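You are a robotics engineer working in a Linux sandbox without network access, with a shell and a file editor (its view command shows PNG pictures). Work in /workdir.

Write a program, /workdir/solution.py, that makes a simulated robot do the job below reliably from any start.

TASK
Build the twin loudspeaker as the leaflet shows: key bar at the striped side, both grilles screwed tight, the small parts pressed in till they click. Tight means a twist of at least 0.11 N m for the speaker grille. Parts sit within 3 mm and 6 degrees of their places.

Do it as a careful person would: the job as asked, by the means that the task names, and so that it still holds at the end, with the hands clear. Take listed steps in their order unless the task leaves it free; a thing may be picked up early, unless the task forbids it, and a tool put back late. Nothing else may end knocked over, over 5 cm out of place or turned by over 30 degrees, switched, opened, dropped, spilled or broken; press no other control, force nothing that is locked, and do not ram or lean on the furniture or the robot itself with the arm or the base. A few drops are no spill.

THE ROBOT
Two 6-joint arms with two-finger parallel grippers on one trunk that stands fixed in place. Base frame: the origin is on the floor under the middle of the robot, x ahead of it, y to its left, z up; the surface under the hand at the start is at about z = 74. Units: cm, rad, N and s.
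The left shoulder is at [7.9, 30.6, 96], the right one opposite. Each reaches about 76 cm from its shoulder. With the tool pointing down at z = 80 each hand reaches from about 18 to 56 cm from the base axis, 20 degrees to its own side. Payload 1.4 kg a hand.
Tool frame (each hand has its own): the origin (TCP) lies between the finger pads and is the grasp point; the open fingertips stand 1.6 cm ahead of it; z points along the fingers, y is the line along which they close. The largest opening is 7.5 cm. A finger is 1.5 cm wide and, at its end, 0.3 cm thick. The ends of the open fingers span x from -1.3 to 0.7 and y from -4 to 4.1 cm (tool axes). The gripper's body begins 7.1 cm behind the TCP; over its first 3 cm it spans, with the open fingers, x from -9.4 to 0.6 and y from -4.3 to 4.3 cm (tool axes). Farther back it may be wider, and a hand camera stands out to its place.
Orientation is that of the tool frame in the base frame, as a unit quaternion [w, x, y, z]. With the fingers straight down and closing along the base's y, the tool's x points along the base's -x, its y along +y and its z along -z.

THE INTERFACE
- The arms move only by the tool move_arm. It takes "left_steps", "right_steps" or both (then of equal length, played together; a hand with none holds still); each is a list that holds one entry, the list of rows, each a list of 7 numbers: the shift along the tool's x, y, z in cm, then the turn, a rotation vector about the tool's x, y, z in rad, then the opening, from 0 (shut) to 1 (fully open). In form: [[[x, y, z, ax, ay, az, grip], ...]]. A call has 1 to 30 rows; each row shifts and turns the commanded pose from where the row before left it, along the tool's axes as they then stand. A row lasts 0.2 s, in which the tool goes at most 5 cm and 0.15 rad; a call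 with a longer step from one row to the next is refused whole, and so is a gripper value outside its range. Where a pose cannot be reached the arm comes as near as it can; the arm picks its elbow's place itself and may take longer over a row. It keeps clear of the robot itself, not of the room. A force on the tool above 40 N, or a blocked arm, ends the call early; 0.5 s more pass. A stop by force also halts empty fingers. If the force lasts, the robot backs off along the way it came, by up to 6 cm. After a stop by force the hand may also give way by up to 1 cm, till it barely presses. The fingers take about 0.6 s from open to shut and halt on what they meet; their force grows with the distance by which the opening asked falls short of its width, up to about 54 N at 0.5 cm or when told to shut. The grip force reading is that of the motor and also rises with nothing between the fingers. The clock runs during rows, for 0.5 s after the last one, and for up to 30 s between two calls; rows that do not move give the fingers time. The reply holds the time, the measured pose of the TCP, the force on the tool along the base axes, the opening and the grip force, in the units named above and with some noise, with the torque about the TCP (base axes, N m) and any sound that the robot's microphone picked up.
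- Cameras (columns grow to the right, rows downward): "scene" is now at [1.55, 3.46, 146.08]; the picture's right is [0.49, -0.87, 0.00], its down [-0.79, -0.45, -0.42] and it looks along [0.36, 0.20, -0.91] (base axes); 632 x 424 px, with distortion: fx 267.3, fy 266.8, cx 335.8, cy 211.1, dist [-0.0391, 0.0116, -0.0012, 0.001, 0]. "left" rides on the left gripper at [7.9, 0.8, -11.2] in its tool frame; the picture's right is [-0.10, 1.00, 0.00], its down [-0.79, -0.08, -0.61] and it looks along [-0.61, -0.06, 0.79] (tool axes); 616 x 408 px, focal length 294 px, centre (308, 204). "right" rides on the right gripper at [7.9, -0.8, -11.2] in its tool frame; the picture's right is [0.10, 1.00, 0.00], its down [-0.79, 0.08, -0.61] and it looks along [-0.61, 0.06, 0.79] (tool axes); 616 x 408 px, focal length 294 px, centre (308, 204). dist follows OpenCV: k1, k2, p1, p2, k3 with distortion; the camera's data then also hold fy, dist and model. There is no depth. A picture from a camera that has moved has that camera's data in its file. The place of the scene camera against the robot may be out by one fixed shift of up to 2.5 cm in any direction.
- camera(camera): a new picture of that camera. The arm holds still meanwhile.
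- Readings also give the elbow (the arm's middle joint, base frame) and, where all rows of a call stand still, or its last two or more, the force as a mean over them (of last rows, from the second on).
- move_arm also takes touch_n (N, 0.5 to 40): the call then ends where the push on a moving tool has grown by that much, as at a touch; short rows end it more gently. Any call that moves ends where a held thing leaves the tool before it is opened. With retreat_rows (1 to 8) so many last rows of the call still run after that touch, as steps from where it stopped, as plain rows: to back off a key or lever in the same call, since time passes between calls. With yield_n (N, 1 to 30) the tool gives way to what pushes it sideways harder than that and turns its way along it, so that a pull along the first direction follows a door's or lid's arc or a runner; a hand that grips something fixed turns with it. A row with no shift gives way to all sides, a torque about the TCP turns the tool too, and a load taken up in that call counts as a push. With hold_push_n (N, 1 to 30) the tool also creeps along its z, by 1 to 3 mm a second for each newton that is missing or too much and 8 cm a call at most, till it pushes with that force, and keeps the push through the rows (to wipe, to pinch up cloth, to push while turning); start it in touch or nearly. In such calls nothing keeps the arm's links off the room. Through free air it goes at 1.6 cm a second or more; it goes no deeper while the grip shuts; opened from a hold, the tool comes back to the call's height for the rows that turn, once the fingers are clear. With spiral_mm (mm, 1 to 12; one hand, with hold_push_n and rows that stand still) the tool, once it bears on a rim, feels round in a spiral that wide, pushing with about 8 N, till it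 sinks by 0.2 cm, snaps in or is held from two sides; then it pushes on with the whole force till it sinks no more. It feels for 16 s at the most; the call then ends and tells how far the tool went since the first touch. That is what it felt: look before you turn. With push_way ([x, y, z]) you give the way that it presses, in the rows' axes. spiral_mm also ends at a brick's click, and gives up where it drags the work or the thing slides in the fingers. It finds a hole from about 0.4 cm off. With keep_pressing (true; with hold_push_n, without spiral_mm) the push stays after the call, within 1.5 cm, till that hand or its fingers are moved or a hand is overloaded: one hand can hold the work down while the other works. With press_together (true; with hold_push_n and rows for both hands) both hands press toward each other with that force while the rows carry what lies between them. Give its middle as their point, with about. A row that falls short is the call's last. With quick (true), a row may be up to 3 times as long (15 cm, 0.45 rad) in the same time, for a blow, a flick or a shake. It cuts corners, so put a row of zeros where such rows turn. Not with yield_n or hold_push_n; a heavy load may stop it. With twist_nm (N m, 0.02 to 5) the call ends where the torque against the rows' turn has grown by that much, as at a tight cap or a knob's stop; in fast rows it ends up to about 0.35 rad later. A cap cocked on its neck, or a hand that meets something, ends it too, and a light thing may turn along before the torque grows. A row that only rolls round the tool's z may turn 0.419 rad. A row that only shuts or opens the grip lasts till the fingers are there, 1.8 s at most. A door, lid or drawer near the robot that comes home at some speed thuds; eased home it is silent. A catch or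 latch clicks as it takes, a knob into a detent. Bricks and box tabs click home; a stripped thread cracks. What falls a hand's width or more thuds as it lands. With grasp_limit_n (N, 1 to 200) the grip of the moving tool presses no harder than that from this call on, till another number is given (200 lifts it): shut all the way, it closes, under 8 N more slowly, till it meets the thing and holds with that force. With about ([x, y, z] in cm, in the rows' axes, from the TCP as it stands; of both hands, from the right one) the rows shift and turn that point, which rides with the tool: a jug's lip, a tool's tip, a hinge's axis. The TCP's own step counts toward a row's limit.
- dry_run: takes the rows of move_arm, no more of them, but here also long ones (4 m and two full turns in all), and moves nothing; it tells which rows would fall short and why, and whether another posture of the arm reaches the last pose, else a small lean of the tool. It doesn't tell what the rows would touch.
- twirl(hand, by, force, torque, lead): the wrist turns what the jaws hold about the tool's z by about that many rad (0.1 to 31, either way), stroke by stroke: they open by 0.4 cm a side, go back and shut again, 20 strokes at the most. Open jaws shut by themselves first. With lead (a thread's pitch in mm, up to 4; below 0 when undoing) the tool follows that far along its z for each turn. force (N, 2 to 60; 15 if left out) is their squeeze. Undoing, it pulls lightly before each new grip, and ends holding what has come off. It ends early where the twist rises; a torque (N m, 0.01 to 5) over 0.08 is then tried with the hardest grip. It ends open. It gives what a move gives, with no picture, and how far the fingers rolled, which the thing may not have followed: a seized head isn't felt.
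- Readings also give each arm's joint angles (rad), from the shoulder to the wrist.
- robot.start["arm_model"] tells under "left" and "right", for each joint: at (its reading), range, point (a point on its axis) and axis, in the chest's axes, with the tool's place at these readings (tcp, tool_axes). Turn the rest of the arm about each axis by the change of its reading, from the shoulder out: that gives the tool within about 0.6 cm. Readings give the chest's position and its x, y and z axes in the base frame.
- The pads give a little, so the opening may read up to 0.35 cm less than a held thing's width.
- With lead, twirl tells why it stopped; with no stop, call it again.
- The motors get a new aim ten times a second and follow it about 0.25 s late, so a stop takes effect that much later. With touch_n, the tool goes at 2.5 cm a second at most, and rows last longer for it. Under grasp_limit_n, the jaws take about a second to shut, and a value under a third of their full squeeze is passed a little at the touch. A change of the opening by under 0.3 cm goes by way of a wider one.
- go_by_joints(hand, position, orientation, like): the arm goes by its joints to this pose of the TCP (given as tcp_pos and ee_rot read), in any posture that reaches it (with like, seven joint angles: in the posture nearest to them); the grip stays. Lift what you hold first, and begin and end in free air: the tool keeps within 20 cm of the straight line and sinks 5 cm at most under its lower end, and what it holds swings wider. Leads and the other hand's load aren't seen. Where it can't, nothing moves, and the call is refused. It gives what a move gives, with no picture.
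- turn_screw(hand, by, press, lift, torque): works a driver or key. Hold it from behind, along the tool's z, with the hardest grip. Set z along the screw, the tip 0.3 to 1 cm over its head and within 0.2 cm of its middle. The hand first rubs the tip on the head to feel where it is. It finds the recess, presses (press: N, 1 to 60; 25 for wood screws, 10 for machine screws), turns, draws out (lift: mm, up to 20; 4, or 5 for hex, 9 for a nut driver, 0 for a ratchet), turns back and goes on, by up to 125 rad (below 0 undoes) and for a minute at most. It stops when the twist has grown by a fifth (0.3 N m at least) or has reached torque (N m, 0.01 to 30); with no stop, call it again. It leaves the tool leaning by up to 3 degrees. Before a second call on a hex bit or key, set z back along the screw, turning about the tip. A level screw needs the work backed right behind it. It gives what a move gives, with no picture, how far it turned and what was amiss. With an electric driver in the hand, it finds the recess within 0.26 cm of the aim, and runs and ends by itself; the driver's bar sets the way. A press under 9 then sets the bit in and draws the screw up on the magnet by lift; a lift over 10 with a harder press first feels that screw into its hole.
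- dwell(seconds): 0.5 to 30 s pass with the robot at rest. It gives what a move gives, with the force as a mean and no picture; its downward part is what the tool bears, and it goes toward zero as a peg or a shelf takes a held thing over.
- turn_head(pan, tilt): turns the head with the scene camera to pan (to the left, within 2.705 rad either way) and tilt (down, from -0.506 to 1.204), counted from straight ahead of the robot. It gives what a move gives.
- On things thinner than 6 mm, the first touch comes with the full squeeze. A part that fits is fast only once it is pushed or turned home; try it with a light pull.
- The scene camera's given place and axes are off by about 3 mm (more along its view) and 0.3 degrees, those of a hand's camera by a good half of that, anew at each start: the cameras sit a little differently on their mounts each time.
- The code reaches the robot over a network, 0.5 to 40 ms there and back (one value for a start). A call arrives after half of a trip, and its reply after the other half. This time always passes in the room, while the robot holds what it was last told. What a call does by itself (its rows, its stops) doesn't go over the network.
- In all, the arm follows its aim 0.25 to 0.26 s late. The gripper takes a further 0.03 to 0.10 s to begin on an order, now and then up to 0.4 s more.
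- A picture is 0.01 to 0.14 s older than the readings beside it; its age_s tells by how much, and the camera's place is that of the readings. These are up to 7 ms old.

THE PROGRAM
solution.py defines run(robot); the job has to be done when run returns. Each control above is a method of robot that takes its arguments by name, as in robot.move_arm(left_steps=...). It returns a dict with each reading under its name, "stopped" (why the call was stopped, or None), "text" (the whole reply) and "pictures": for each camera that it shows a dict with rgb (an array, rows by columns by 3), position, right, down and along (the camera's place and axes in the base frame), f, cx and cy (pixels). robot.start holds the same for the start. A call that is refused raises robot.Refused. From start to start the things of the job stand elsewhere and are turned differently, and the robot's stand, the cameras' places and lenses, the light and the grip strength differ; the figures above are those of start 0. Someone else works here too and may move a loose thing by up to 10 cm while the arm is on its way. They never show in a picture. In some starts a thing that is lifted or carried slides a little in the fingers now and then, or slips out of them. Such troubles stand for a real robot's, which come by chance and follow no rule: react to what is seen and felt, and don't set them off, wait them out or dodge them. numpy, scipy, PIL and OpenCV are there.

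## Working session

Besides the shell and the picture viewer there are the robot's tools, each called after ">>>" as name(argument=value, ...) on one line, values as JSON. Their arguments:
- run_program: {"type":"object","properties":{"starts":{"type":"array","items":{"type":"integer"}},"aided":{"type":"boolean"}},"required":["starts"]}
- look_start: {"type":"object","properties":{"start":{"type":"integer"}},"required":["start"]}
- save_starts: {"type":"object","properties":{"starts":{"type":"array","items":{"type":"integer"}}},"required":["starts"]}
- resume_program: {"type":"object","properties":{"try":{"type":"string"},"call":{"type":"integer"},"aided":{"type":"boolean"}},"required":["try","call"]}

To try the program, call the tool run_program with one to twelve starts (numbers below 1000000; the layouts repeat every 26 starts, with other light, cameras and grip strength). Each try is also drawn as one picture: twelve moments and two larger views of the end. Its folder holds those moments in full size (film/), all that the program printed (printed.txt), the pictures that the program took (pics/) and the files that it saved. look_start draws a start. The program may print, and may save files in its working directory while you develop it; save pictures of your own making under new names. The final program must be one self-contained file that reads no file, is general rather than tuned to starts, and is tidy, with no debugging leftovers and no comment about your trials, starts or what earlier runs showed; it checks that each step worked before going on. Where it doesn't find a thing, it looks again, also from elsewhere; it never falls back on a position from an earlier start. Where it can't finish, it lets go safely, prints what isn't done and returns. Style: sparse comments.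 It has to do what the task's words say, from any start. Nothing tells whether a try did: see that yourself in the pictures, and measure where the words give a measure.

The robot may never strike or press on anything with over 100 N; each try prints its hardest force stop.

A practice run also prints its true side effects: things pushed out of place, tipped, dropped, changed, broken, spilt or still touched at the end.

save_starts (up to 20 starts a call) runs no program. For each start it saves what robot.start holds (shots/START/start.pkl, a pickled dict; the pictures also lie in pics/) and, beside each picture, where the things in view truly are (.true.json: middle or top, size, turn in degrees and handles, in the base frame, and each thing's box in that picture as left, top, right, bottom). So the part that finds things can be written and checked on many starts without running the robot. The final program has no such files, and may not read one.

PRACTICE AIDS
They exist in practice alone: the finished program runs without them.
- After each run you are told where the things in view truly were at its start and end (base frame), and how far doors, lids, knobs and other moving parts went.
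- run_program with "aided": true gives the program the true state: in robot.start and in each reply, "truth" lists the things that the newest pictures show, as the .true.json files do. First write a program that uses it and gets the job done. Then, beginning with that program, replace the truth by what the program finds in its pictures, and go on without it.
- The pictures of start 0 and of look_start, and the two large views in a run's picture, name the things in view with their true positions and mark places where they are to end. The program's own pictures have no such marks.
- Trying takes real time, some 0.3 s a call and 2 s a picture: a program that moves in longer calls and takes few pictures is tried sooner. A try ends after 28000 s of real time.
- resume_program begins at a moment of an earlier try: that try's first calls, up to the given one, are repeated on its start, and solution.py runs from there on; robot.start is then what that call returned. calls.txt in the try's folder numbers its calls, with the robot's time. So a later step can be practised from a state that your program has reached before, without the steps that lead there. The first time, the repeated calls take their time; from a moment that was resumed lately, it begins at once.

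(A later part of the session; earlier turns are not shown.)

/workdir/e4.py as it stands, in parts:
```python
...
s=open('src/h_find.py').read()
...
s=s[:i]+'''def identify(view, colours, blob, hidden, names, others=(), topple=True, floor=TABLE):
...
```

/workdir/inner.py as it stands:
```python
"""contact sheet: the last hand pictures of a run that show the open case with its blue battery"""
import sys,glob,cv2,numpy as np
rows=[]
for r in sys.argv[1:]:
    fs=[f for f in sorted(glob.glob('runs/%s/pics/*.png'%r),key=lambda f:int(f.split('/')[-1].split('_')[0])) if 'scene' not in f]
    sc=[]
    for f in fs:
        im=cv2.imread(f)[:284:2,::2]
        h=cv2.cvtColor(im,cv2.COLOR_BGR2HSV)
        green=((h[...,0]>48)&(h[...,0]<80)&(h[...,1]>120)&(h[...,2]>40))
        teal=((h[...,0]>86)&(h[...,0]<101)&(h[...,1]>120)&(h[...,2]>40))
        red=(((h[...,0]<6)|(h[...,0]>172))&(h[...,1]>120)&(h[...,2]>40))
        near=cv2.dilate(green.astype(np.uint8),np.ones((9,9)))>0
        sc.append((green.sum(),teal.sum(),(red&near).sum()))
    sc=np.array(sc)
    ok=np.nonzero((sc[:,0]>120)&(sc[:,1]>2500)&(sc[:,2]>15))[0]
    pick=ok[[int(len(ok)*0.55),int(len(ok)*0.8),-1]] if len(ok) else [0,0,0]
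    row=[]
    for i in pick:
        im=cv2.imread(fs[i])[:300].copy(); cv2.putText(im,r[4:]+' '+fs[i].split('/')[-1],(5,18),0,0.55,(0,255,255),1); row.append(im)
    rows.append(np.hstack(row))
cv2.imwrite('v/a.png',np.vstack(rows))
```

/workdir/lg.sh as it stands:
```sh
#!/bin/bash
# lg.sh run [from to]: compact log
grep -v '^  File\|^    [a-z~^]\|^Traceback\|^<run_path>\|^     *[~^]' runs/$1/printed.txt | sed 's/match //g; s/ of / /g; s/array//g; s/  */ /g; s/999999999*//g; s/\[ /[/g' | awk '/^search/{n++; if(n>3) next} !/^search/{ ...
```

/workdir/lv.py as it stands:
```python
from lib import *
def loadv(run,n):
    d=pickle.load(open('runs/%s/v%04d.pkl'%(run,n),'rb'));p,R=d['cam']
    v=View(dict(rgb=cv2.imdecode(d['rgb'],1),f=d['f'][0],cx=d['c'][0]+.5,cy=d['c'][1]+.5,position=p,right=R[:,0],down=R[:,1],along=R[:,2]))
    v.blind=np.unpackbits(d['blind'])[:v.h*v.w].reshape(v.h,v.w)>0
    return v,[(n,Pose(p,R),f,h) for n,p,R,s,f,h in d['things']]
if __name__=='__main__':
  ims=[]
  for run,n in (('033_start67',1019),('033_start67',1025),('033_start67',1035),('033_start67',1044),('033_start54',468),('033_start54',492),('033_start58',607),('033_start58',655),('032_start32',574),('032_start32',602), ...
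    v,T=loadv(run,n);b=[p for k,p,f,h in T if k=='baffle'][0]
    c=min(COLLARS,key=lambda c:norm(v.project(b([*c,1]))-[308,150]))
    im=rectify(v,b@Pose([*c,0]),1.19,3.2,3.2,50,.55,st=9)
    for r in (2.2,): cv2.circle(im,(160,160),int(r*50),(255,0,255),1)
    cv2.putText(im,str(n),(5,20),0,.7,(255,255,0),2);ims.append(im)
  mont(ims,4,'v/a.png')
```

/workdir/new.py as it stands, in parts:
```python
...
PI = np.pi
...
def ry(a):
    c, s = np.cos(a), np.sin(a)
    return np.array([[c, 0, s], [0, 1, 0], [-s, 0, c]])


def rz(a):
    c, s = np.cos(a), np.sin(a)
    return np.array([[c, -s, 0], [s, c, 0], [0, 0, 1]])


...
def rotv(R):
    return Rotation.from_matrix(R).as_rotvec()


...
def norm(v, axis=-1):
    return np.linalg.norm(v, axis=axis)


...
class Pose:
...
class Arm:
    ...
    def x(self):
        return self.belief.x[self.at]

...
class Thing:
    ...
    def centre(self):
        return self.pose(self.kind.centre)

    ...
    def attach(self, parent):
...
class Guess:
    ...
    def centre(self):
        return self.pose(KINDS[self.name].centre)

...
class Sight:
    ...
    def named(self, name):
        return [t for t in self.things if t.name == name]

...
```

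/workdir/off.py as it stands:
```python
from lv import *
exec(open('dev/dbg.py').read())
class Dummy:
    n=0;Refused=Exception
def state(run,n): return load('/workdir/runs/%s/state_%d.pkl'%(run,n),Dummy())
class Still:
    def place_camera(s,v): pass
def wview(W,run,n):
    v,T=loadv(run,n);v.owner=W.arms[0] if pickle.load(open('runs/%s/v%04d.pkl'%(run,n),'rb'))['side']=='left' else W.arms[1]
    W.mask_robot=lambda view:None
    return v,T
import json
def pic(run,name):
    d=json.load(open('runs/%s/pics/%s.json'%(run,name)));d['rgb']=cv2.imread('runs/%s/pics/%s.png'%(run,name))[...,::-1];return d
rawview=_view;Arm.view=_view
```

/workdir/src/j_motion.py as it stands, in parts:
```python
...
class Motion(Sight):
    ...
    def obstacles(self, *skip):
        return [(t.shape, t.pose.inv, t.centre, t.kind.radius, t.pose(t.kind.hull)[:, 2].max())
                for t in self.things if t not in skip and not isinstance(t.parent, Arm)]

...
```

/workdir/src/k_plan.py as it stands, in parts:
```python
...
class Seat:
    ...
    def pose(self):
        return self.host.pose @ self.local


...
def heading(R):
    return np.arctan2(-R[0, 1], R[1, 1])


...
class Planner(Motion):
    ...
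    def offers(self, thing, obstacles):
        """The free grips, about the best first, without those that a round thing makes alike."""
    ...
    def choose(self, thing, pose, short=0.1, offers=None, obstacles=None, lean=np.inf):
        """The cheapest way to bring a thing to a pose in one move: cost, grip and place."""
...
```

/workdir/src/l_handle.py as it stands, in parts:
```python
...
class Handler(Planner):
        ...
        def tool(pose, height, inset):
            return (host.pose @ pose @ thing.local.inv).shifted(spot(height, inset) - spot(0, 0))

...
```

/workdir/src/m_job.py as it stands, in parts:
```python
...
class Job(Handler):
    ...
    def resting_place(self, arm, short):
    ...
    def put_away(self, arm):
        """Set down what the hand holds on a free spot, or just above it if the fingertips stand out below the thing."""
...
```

```bash
cd /workdir && ls runs/047_start160 | grep state | tr '\n' ' '; ./lg.sh 047_start160 | grep -n -A8 "^fit pad" | cut -c1-170 | head -24; cat > s11.py <<'E'
from off import *
import glob,time,sys
run='047_start160'
n=min(int(f.split('_')[-1][:-4]) for f in glob.glob('runs/%s/state_[0-9]*.pkl'%run))
W=state(run,n); W.failed_entries=[]
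seat=W.plan[0]
pad=[t for t in W.named('pad') if not t.fitted][0]
for k in range(3):
    c,g,p=W.choose(pad,seat.pose,seat.short,lean=seat.lean)
    if g is None: print('none');break
    h=heading(p.pose.R@g.tool.R); print('choice',round(c,2),g.arm.side,g.width,round(np.degrees(h)))
    W.failed_entries.append((p.pose.p,h))
W.failed_entries=[]
g=next(x for x in W.offers(pad,W.obstacles(pad)) if x.width==5.0); arm=g.arm
taken=g.tool.inv; pad.attach(arm); arm.held,arm.hold=pad,g; g.taken=taken
for dz,rot in ((0,0),(-0.6,0),(-1.0,0),(-1.6,0),(-0.6,0.7),(0,0.8),(0,-0.8),(-3.5,0)):
    pad.local=Pose(taken.p+[0,0,dz],ry(rot)@taken.R); t=time.time()
    r=[W.resting_place(arm,s) for s in (0.1,2.0)]
    print(dz,rot,[None if x is None else round(x.short,2) for x in r],'%.1fs'%(time.time()-t))
W.rise=lambda *a:None
W.set_down=lambda a,p:print('set down',p.pose.p,p.short)
v=[f for f in sorted(glob.glob('runs/%s/pics/*_%s.png'%(run,arm.side)))][5]
v=wview(W,run,int(v.split('/')[-1].split('_')[0]))[0] if 0 else None
E
timeout 100 python s11.py
```

```text
state_102.pkl state_1121.pkl state_1187.pkl state_1265.pkl state_131.pkl state_1328.pkl state_1433.pkl state_1476.pkl state_1518.pkl state_1519.pkl state_190.pkl state_236.pkl state_308.pkl state_364.pkl state_451.pkl state_480.pkl state_515.pkl state_568.pkl state_643.pkl state_718.pkl state_810.pkl state_864.pkl state_985.pkl 56:fit pad at 51.8, 24.1 left pitch 10 cost 0.1 short 0.0
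57- grip miss [-0.74 -0.2 -1.13] width 4.96 5.0 21.7 160
58- hosts [0.74 484] [1] held 0.88 60 4 [0.27 0.02 2.49] [-1.71 -1.01 67.38] 164
59- hosts [0.71 238] [3] held 0.92 24 0 [0.26 0.02 2.49] [0.28 0.02 66.79] 167
60- aligned [-0.67 0.84 9.26] [0.21 0.15 -0.2 ] 167
61- lowered [-2.8 1.02 6.66] [0.26 0.8 -0.23] to 0.10000000000000009 168
62- urged 3.5 [-2.75 0.95 6.74] 169
63- hosts [0.70 217] [0] held 0.96 24 0 [0.26 0.02 2.49] [0.69 0.58 66.79] 171
64- blocked [-2.93 1.13 7.03] [0.24 0.8 -0.25] 171
--
82:fit pad at 47.8, 55.9 left pitch 10 cost 0.3 short 0.0
83- grip miss [0.53 -0.63 0.18] width 4.94 5.0 21.1 221
84- hosts [0.72 514] [1] held 0.91 63 8 [0.36 0.02 2.53] [2.95 -4.18 -112.31] 225
85- hosts [0.73 273] [1] held 0.95 24 0 [0.36 0.02 2.54] [-0.11 -0.09 -112.93] 228
86- aligned [0.84 -0.37 10.48] [-0.12 0.02 -0. ] 228
87- lowered [-0.36 0.35 1.7 ] [0.11 0.69 0.02] to 0.10000000000000009 229
88- down [0.01 0.45 1.43] [0.17 0.77 0. ] 230
89- bore 3 [-0.02 0.45 1.5 ] [1.1 0.1 3.8] 231
90- hosts [0.70 410] [0] seated? [0.98 37, 0.98 37] [0, 1] [([-0. , -1.2, -0.9, 0.3, -1.1, 0.7]), ([-0.2, -1.3, -0.9, 0. , -0.1, -0. ])] 236
none
Traceback (most recent call last):
  File "/workdir/s11.py", line 14, in <module>
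    g=next(x for x in W.offers(pad,W.obstacles(pad)) if x.width==5.0); arm=g.arm
StopIteration
```

```bash
cd /workdir && cat > s11.py <<'E'
from off import *
import glob,time,sys
run='047_start160'
W=state(run,131); W.failed_entries=[]
seat=W.plan[0]
pad=min(W.named('pad'),key=lambda t:norm(t.centre[:2]-[51.8,24.1]))
print(pad,pad.parent)
for k in range(3):
    c,g,p=W.choose(pad,seat.pose,seat.short,lean=seat.lean)
    if g is None: print('none');break
    h=heading(p.pose.R@g.tool.R); print('choice',round(c,2),g.arm.side,g.width,round(np.degrees(h)))
    W.failed_entries.append((p.pose.p,h))
W.failed_entries=[]
g=next(x for x in W.offers(pad,W.obstacles(pad)) if x.width==5.0); arm=g.arm
taken=g.tool.inv; pad.attach(arm); arm.held,arm.hold=pad,g; g.taken=taken
for dz,rot in ((0,0),(-0.6,0),(-1.0,0),(-1.6,0),(-0.6,0.7),(0,0.8),(0,-0.8),(-3.5,0)):
    pad.local=Pose(taken.p+[0,0,dz],ry(rot)@taken.R); t=time.time()
    r=[W.resting_place(arm,s) for s in (0.1,2.0)]
    print(dz,rot,[None if x is None else round(x.short,2) for x in r],'%.1fs'%(time.time()-t))
W.rise=lambda *a:None
W.set_down=lambda a,p:print('set down',p.pose.p,p.short,'held at',pad.local.p,np.degrees(rotv(pad.local.R)).round())
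import inspect as I; print(I.getsource(loadv))
v,T=wview(W,run,164); W.place=W.place
arm.view=lambda:v
arm.place_camera(v)
for flip in (0,PI):
  g.taken=Pose([0.27,0.02,2.49],taken.R@rz(flip))
  for dz in (-1.6,-3.5):
    pad.local=Pose(g.taken.p+[0,0,dz],g.taken.R); W.put_away(arm)
E
timeout 100 python s11.py 2>&1 | cut -c1-220
```

```text
pad at 65.5, 35.4 None
none
0 0 [0.0, 0.0] 0.0s
-0.6 0 [0.0, 0.0] 0.0s
-1.0 0 [0.0, 0.0] 0.0s
-1.6 0 [None, np.float64(0.4)] 0.5s
-0.6 0.7 [0.0, 0.0] 0.0s
0 0.8 [0.0, 0.0] 0.0s
0 -0.8 [0.0, 0.0] 0.0s
-3.5 0 [None, np.float64(1.99)] 0.4s
def loadv(run,n):
    d=pickle.load(open('runs/%s/v%04d.pkl'%(run,n),'rb'));p,R=d['cam']
    v=View(dict(rgb=cv2.imdecode(d['rgb'],1),f=d['f'][0],cx=d['c'][0]+.5,cy=d['c'][1]+.5,position=p,right=R[:,0],down=R[:,1],along=R[:,2]))
    v.blind=np.unpackbits(d['blind'])[:v.h*v.w].reshape(v.h,v.w)>0
    return v,[(n,Pose(p,R),f,h) for n,p,R,s,f,h in d['things']]

set down [40.  4. 74.] 0.0 held at [0.95 0.02 3.02] [-110. -110.   30.]
set down [40.  4. 74.] 0.0 held at [0.27 0.02 2.49] [-108. -108.   32.]
set down [40.  4. 74.] 0.0 held at [0.97 0.01 2.98] [ 110. -110.  -31.]
set down [40.  4. 74.] 0.0 held at [0.27 0.02 2.49] [ 108. -108.  -32.]
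```

```bash
cd /workdir && python fin.py && python -c "exec(open('solution.py').read()); print('ok')" && cp solution.py sol_051.py && diff sol_048.py solution.py | grep -c '^[<>]'
```

```text
attributes never read set()
3043 lines, longest 147
ok
51
```

>>> run_program(starts=[57575])

```text
start 57575: the program ran to its end; ended at 1759 s after 1202 calls; force stops 0; side effects: none; picture: runs/051_start57575/film.png
truly, at the start (base frame, cm): speaker case middle [52.9, 3.7, 76.5], turned -92.0 degrees; battery pack middle [64.3, 34.9, 74.9], turned 148.0 degrees; amplifier board middle [59.2, 24.8, 74.7], turned 164.0 degrees; damping pad middle [44.6, 44.6, 75.0], turned -83.0 degrees; damping pad middle [53.6, 50.0, 75.0], turned 59.0 degrees; baffle plate middle [34.1, 27.3, 74.7], turned -54.0 degrees; speaker driver middle [64.4, 7.0, 75.5], turned -53.0 degrees; radio module middle [39.3, 5.5, 74.7], turned 18.0 degrees; push rivet middle [37.3, 1.4, 75.0], turned 152.0 degrees; push rivet middle [37.9, -2.4, 75.0], turned 21.0 degrees; push rivet middle [71.7, -17.7, 75.0], turned 133.0 degrees; push rivet middle [63.7, -9.6, 75.0], turned -70.0 degrees; speaker grille middle [34.5, -18.0, 74.6], turned -75.0 degrees; speaker grille middle [39.6, -31.4, 74.6], turned 58.0 degrees; tweeter middle [48.7, -41.3, 75.1], turned 164.0 degrees; bass tube middle [32.2, -38.0, 75.7], turned 30.0 degrees
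truly, at the end (base frame, cm): speaker case middle [31.5, -13.8, 76.5], turned -77.0 degrees; baffle plate middle [31.6, -13.8, 79.1], turned -77.0 degrees; push rivet middle [33.5, -3.1, 78.6], turned 160.0 degrees; push rivet middle [25.0, -5.1, 78.6], turned -11.0 degrees; push rivet middle [29.5, -24.4, 78.6], turned -30.0 degrees; speaker grille middle [34.2, -19.7, 79.6], turned 103.0 degrees; speaker grille middle [31.3, -7.3, 79.6], turned -79.0 degrees; tweeter middle [34.8, -13.0, 78.8], turned -150.0 degrees; bass tube middle [31.1, -13.9, 77.8], turned 80.0 degrees; red button middle [26.7, -9.8, 79.8], turned 66.0 degrees; white button middle [27.4, -12.5, 79.8], turned -66.0 degrees; yellow button middle [28.0, -15.2, 79.8], turned 142.0 degrees; volume knob middle [28.9, -19.1, 80.1], turned 20.0 degrees
Looking for the amplifier again.
Looking for the rivet again.
Looking for the rivet again.
Looking for the rivet again.
Trying again: the left arm can't go straight on.
The loudspeaker is built.
```

```bash
cd /workdir && timeout 100 python inner.py 050_start42838 050_start91349 050_start2118 051_start57575 && python - <<'E'
import cv2,glob,numpy as np
a=cv2.imread('v/a.png')
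end=cv2.imread(sorted(glob.glob('runs/051_start57575/film/*.png'))[-1])
h=cv2.cvtColor(end,cv2.COLOR_BGR2HSV)
m=((h[...,0]>6)&(h[...,0]<18)&(h[...,1]>160)&(h[...,2]>70)); m[:end.shape[0]//2-30]=0
y,x=[int(np.median(v)) for v in np.nonzero(m)]
a[900:,616:1232]=cv2.resize(end[y-45:y+45,x-92:x+92],(616,300),interpolation=cv2.INTER_CUBIC)
cv2.imwrite('v/a.png',a)
E
cmp solution.py runs/051_start57575/solution.py && echo final-is-the-one-run
```

```text
final-is-the-one-run
```

View /workdir/v/a.png

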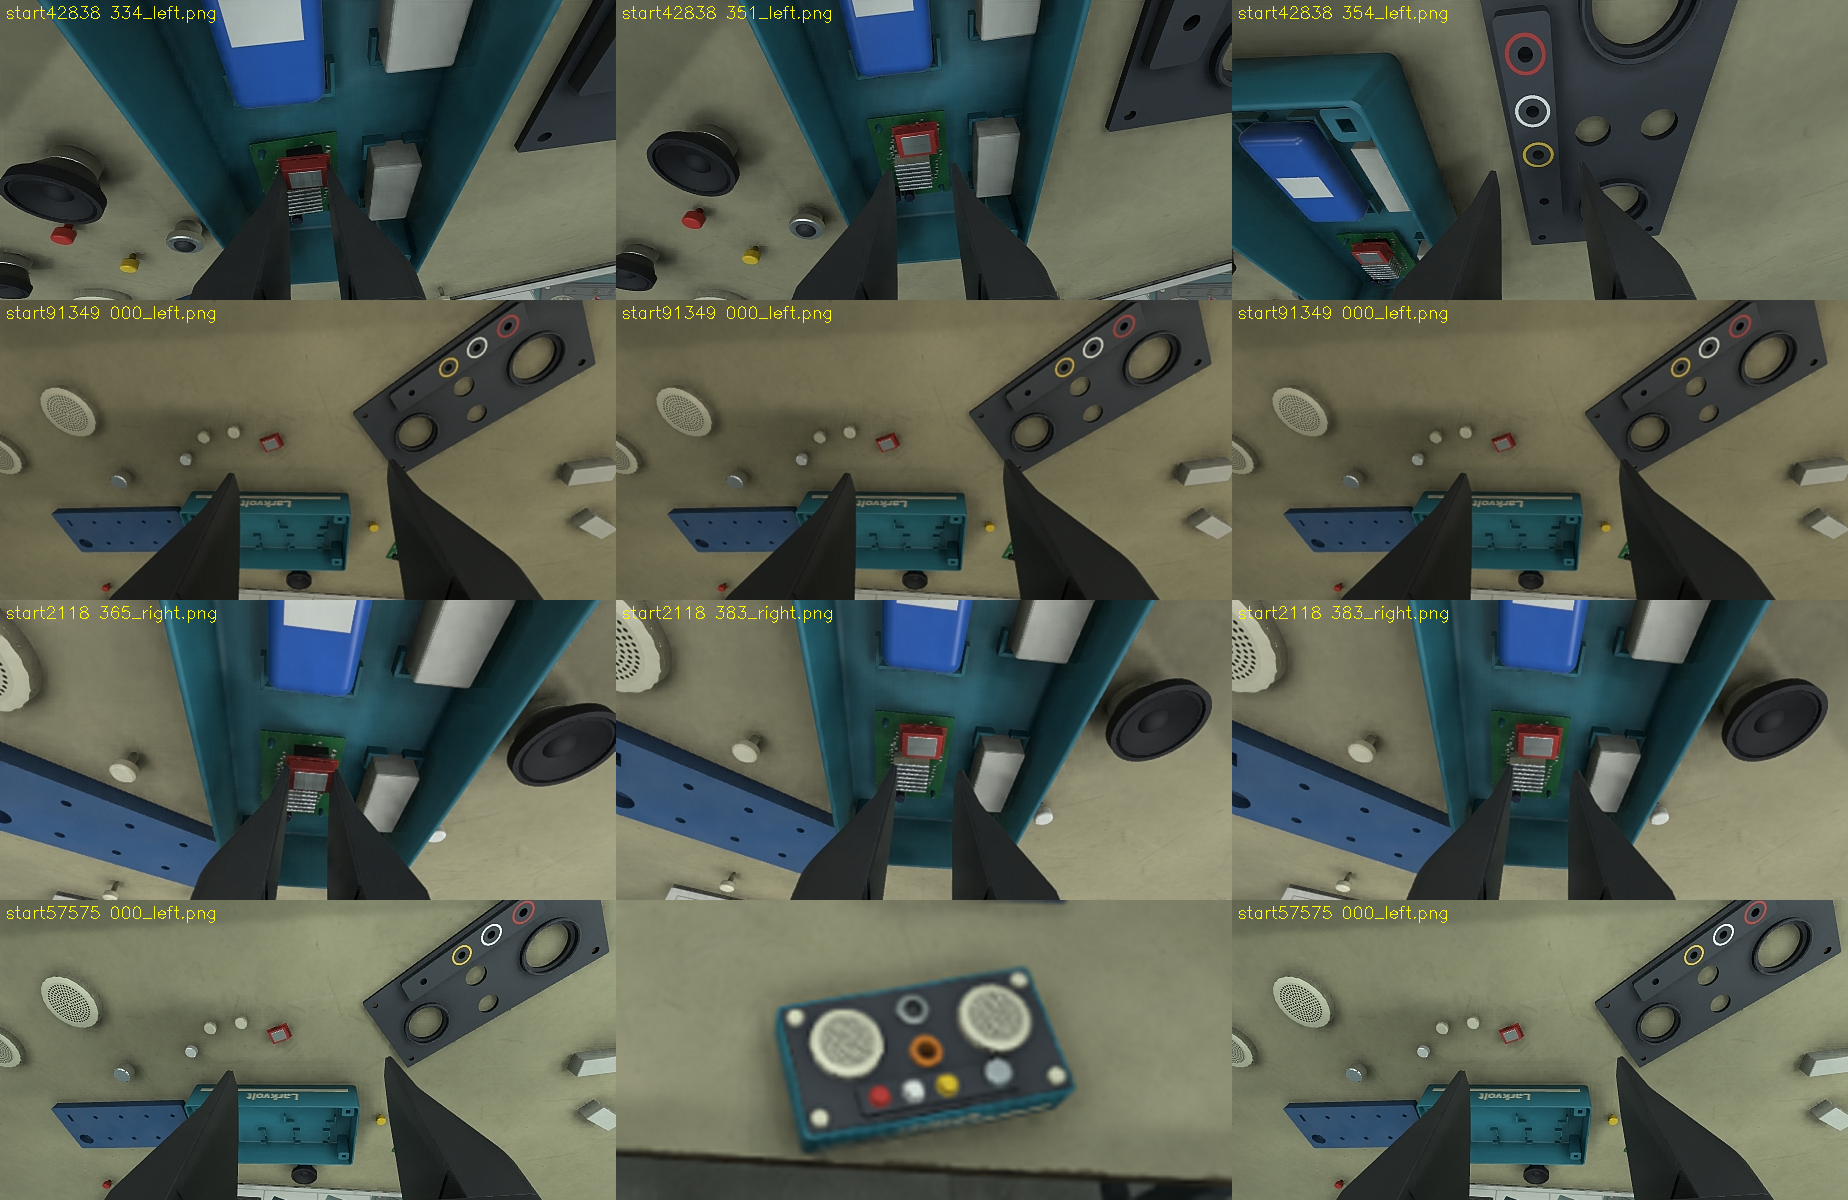

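```bash
cd /workdir && sed -e 's/(sc\[:,0\]>120)&(sc\[:,1\]>2500)&(sc\[:,2\]>15)/(sc[:,0]>60)\&(sc[:,1]>1500)\&(sc[:,2]>5)/' -e 's/(h\[...,1\]>120)/(h[...,1]>90)/g' -e 's/(h\[...,2\]>40)/(h[...,2]>25)/g' inner.py > inner2.py && timeout 100 python inner2.py 050_start91349 051_start57575
```

```text
(no output)
```

View /workdir/v/a.png

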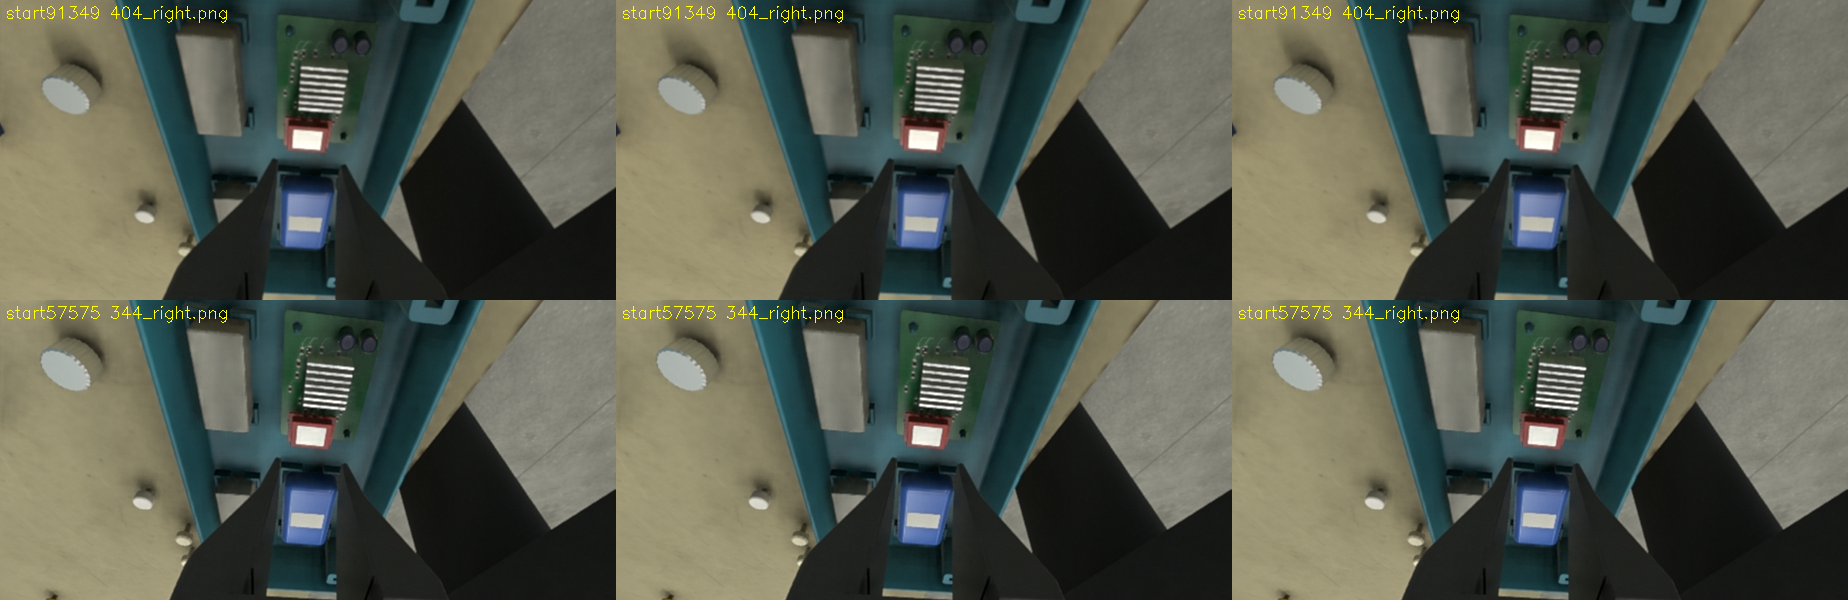

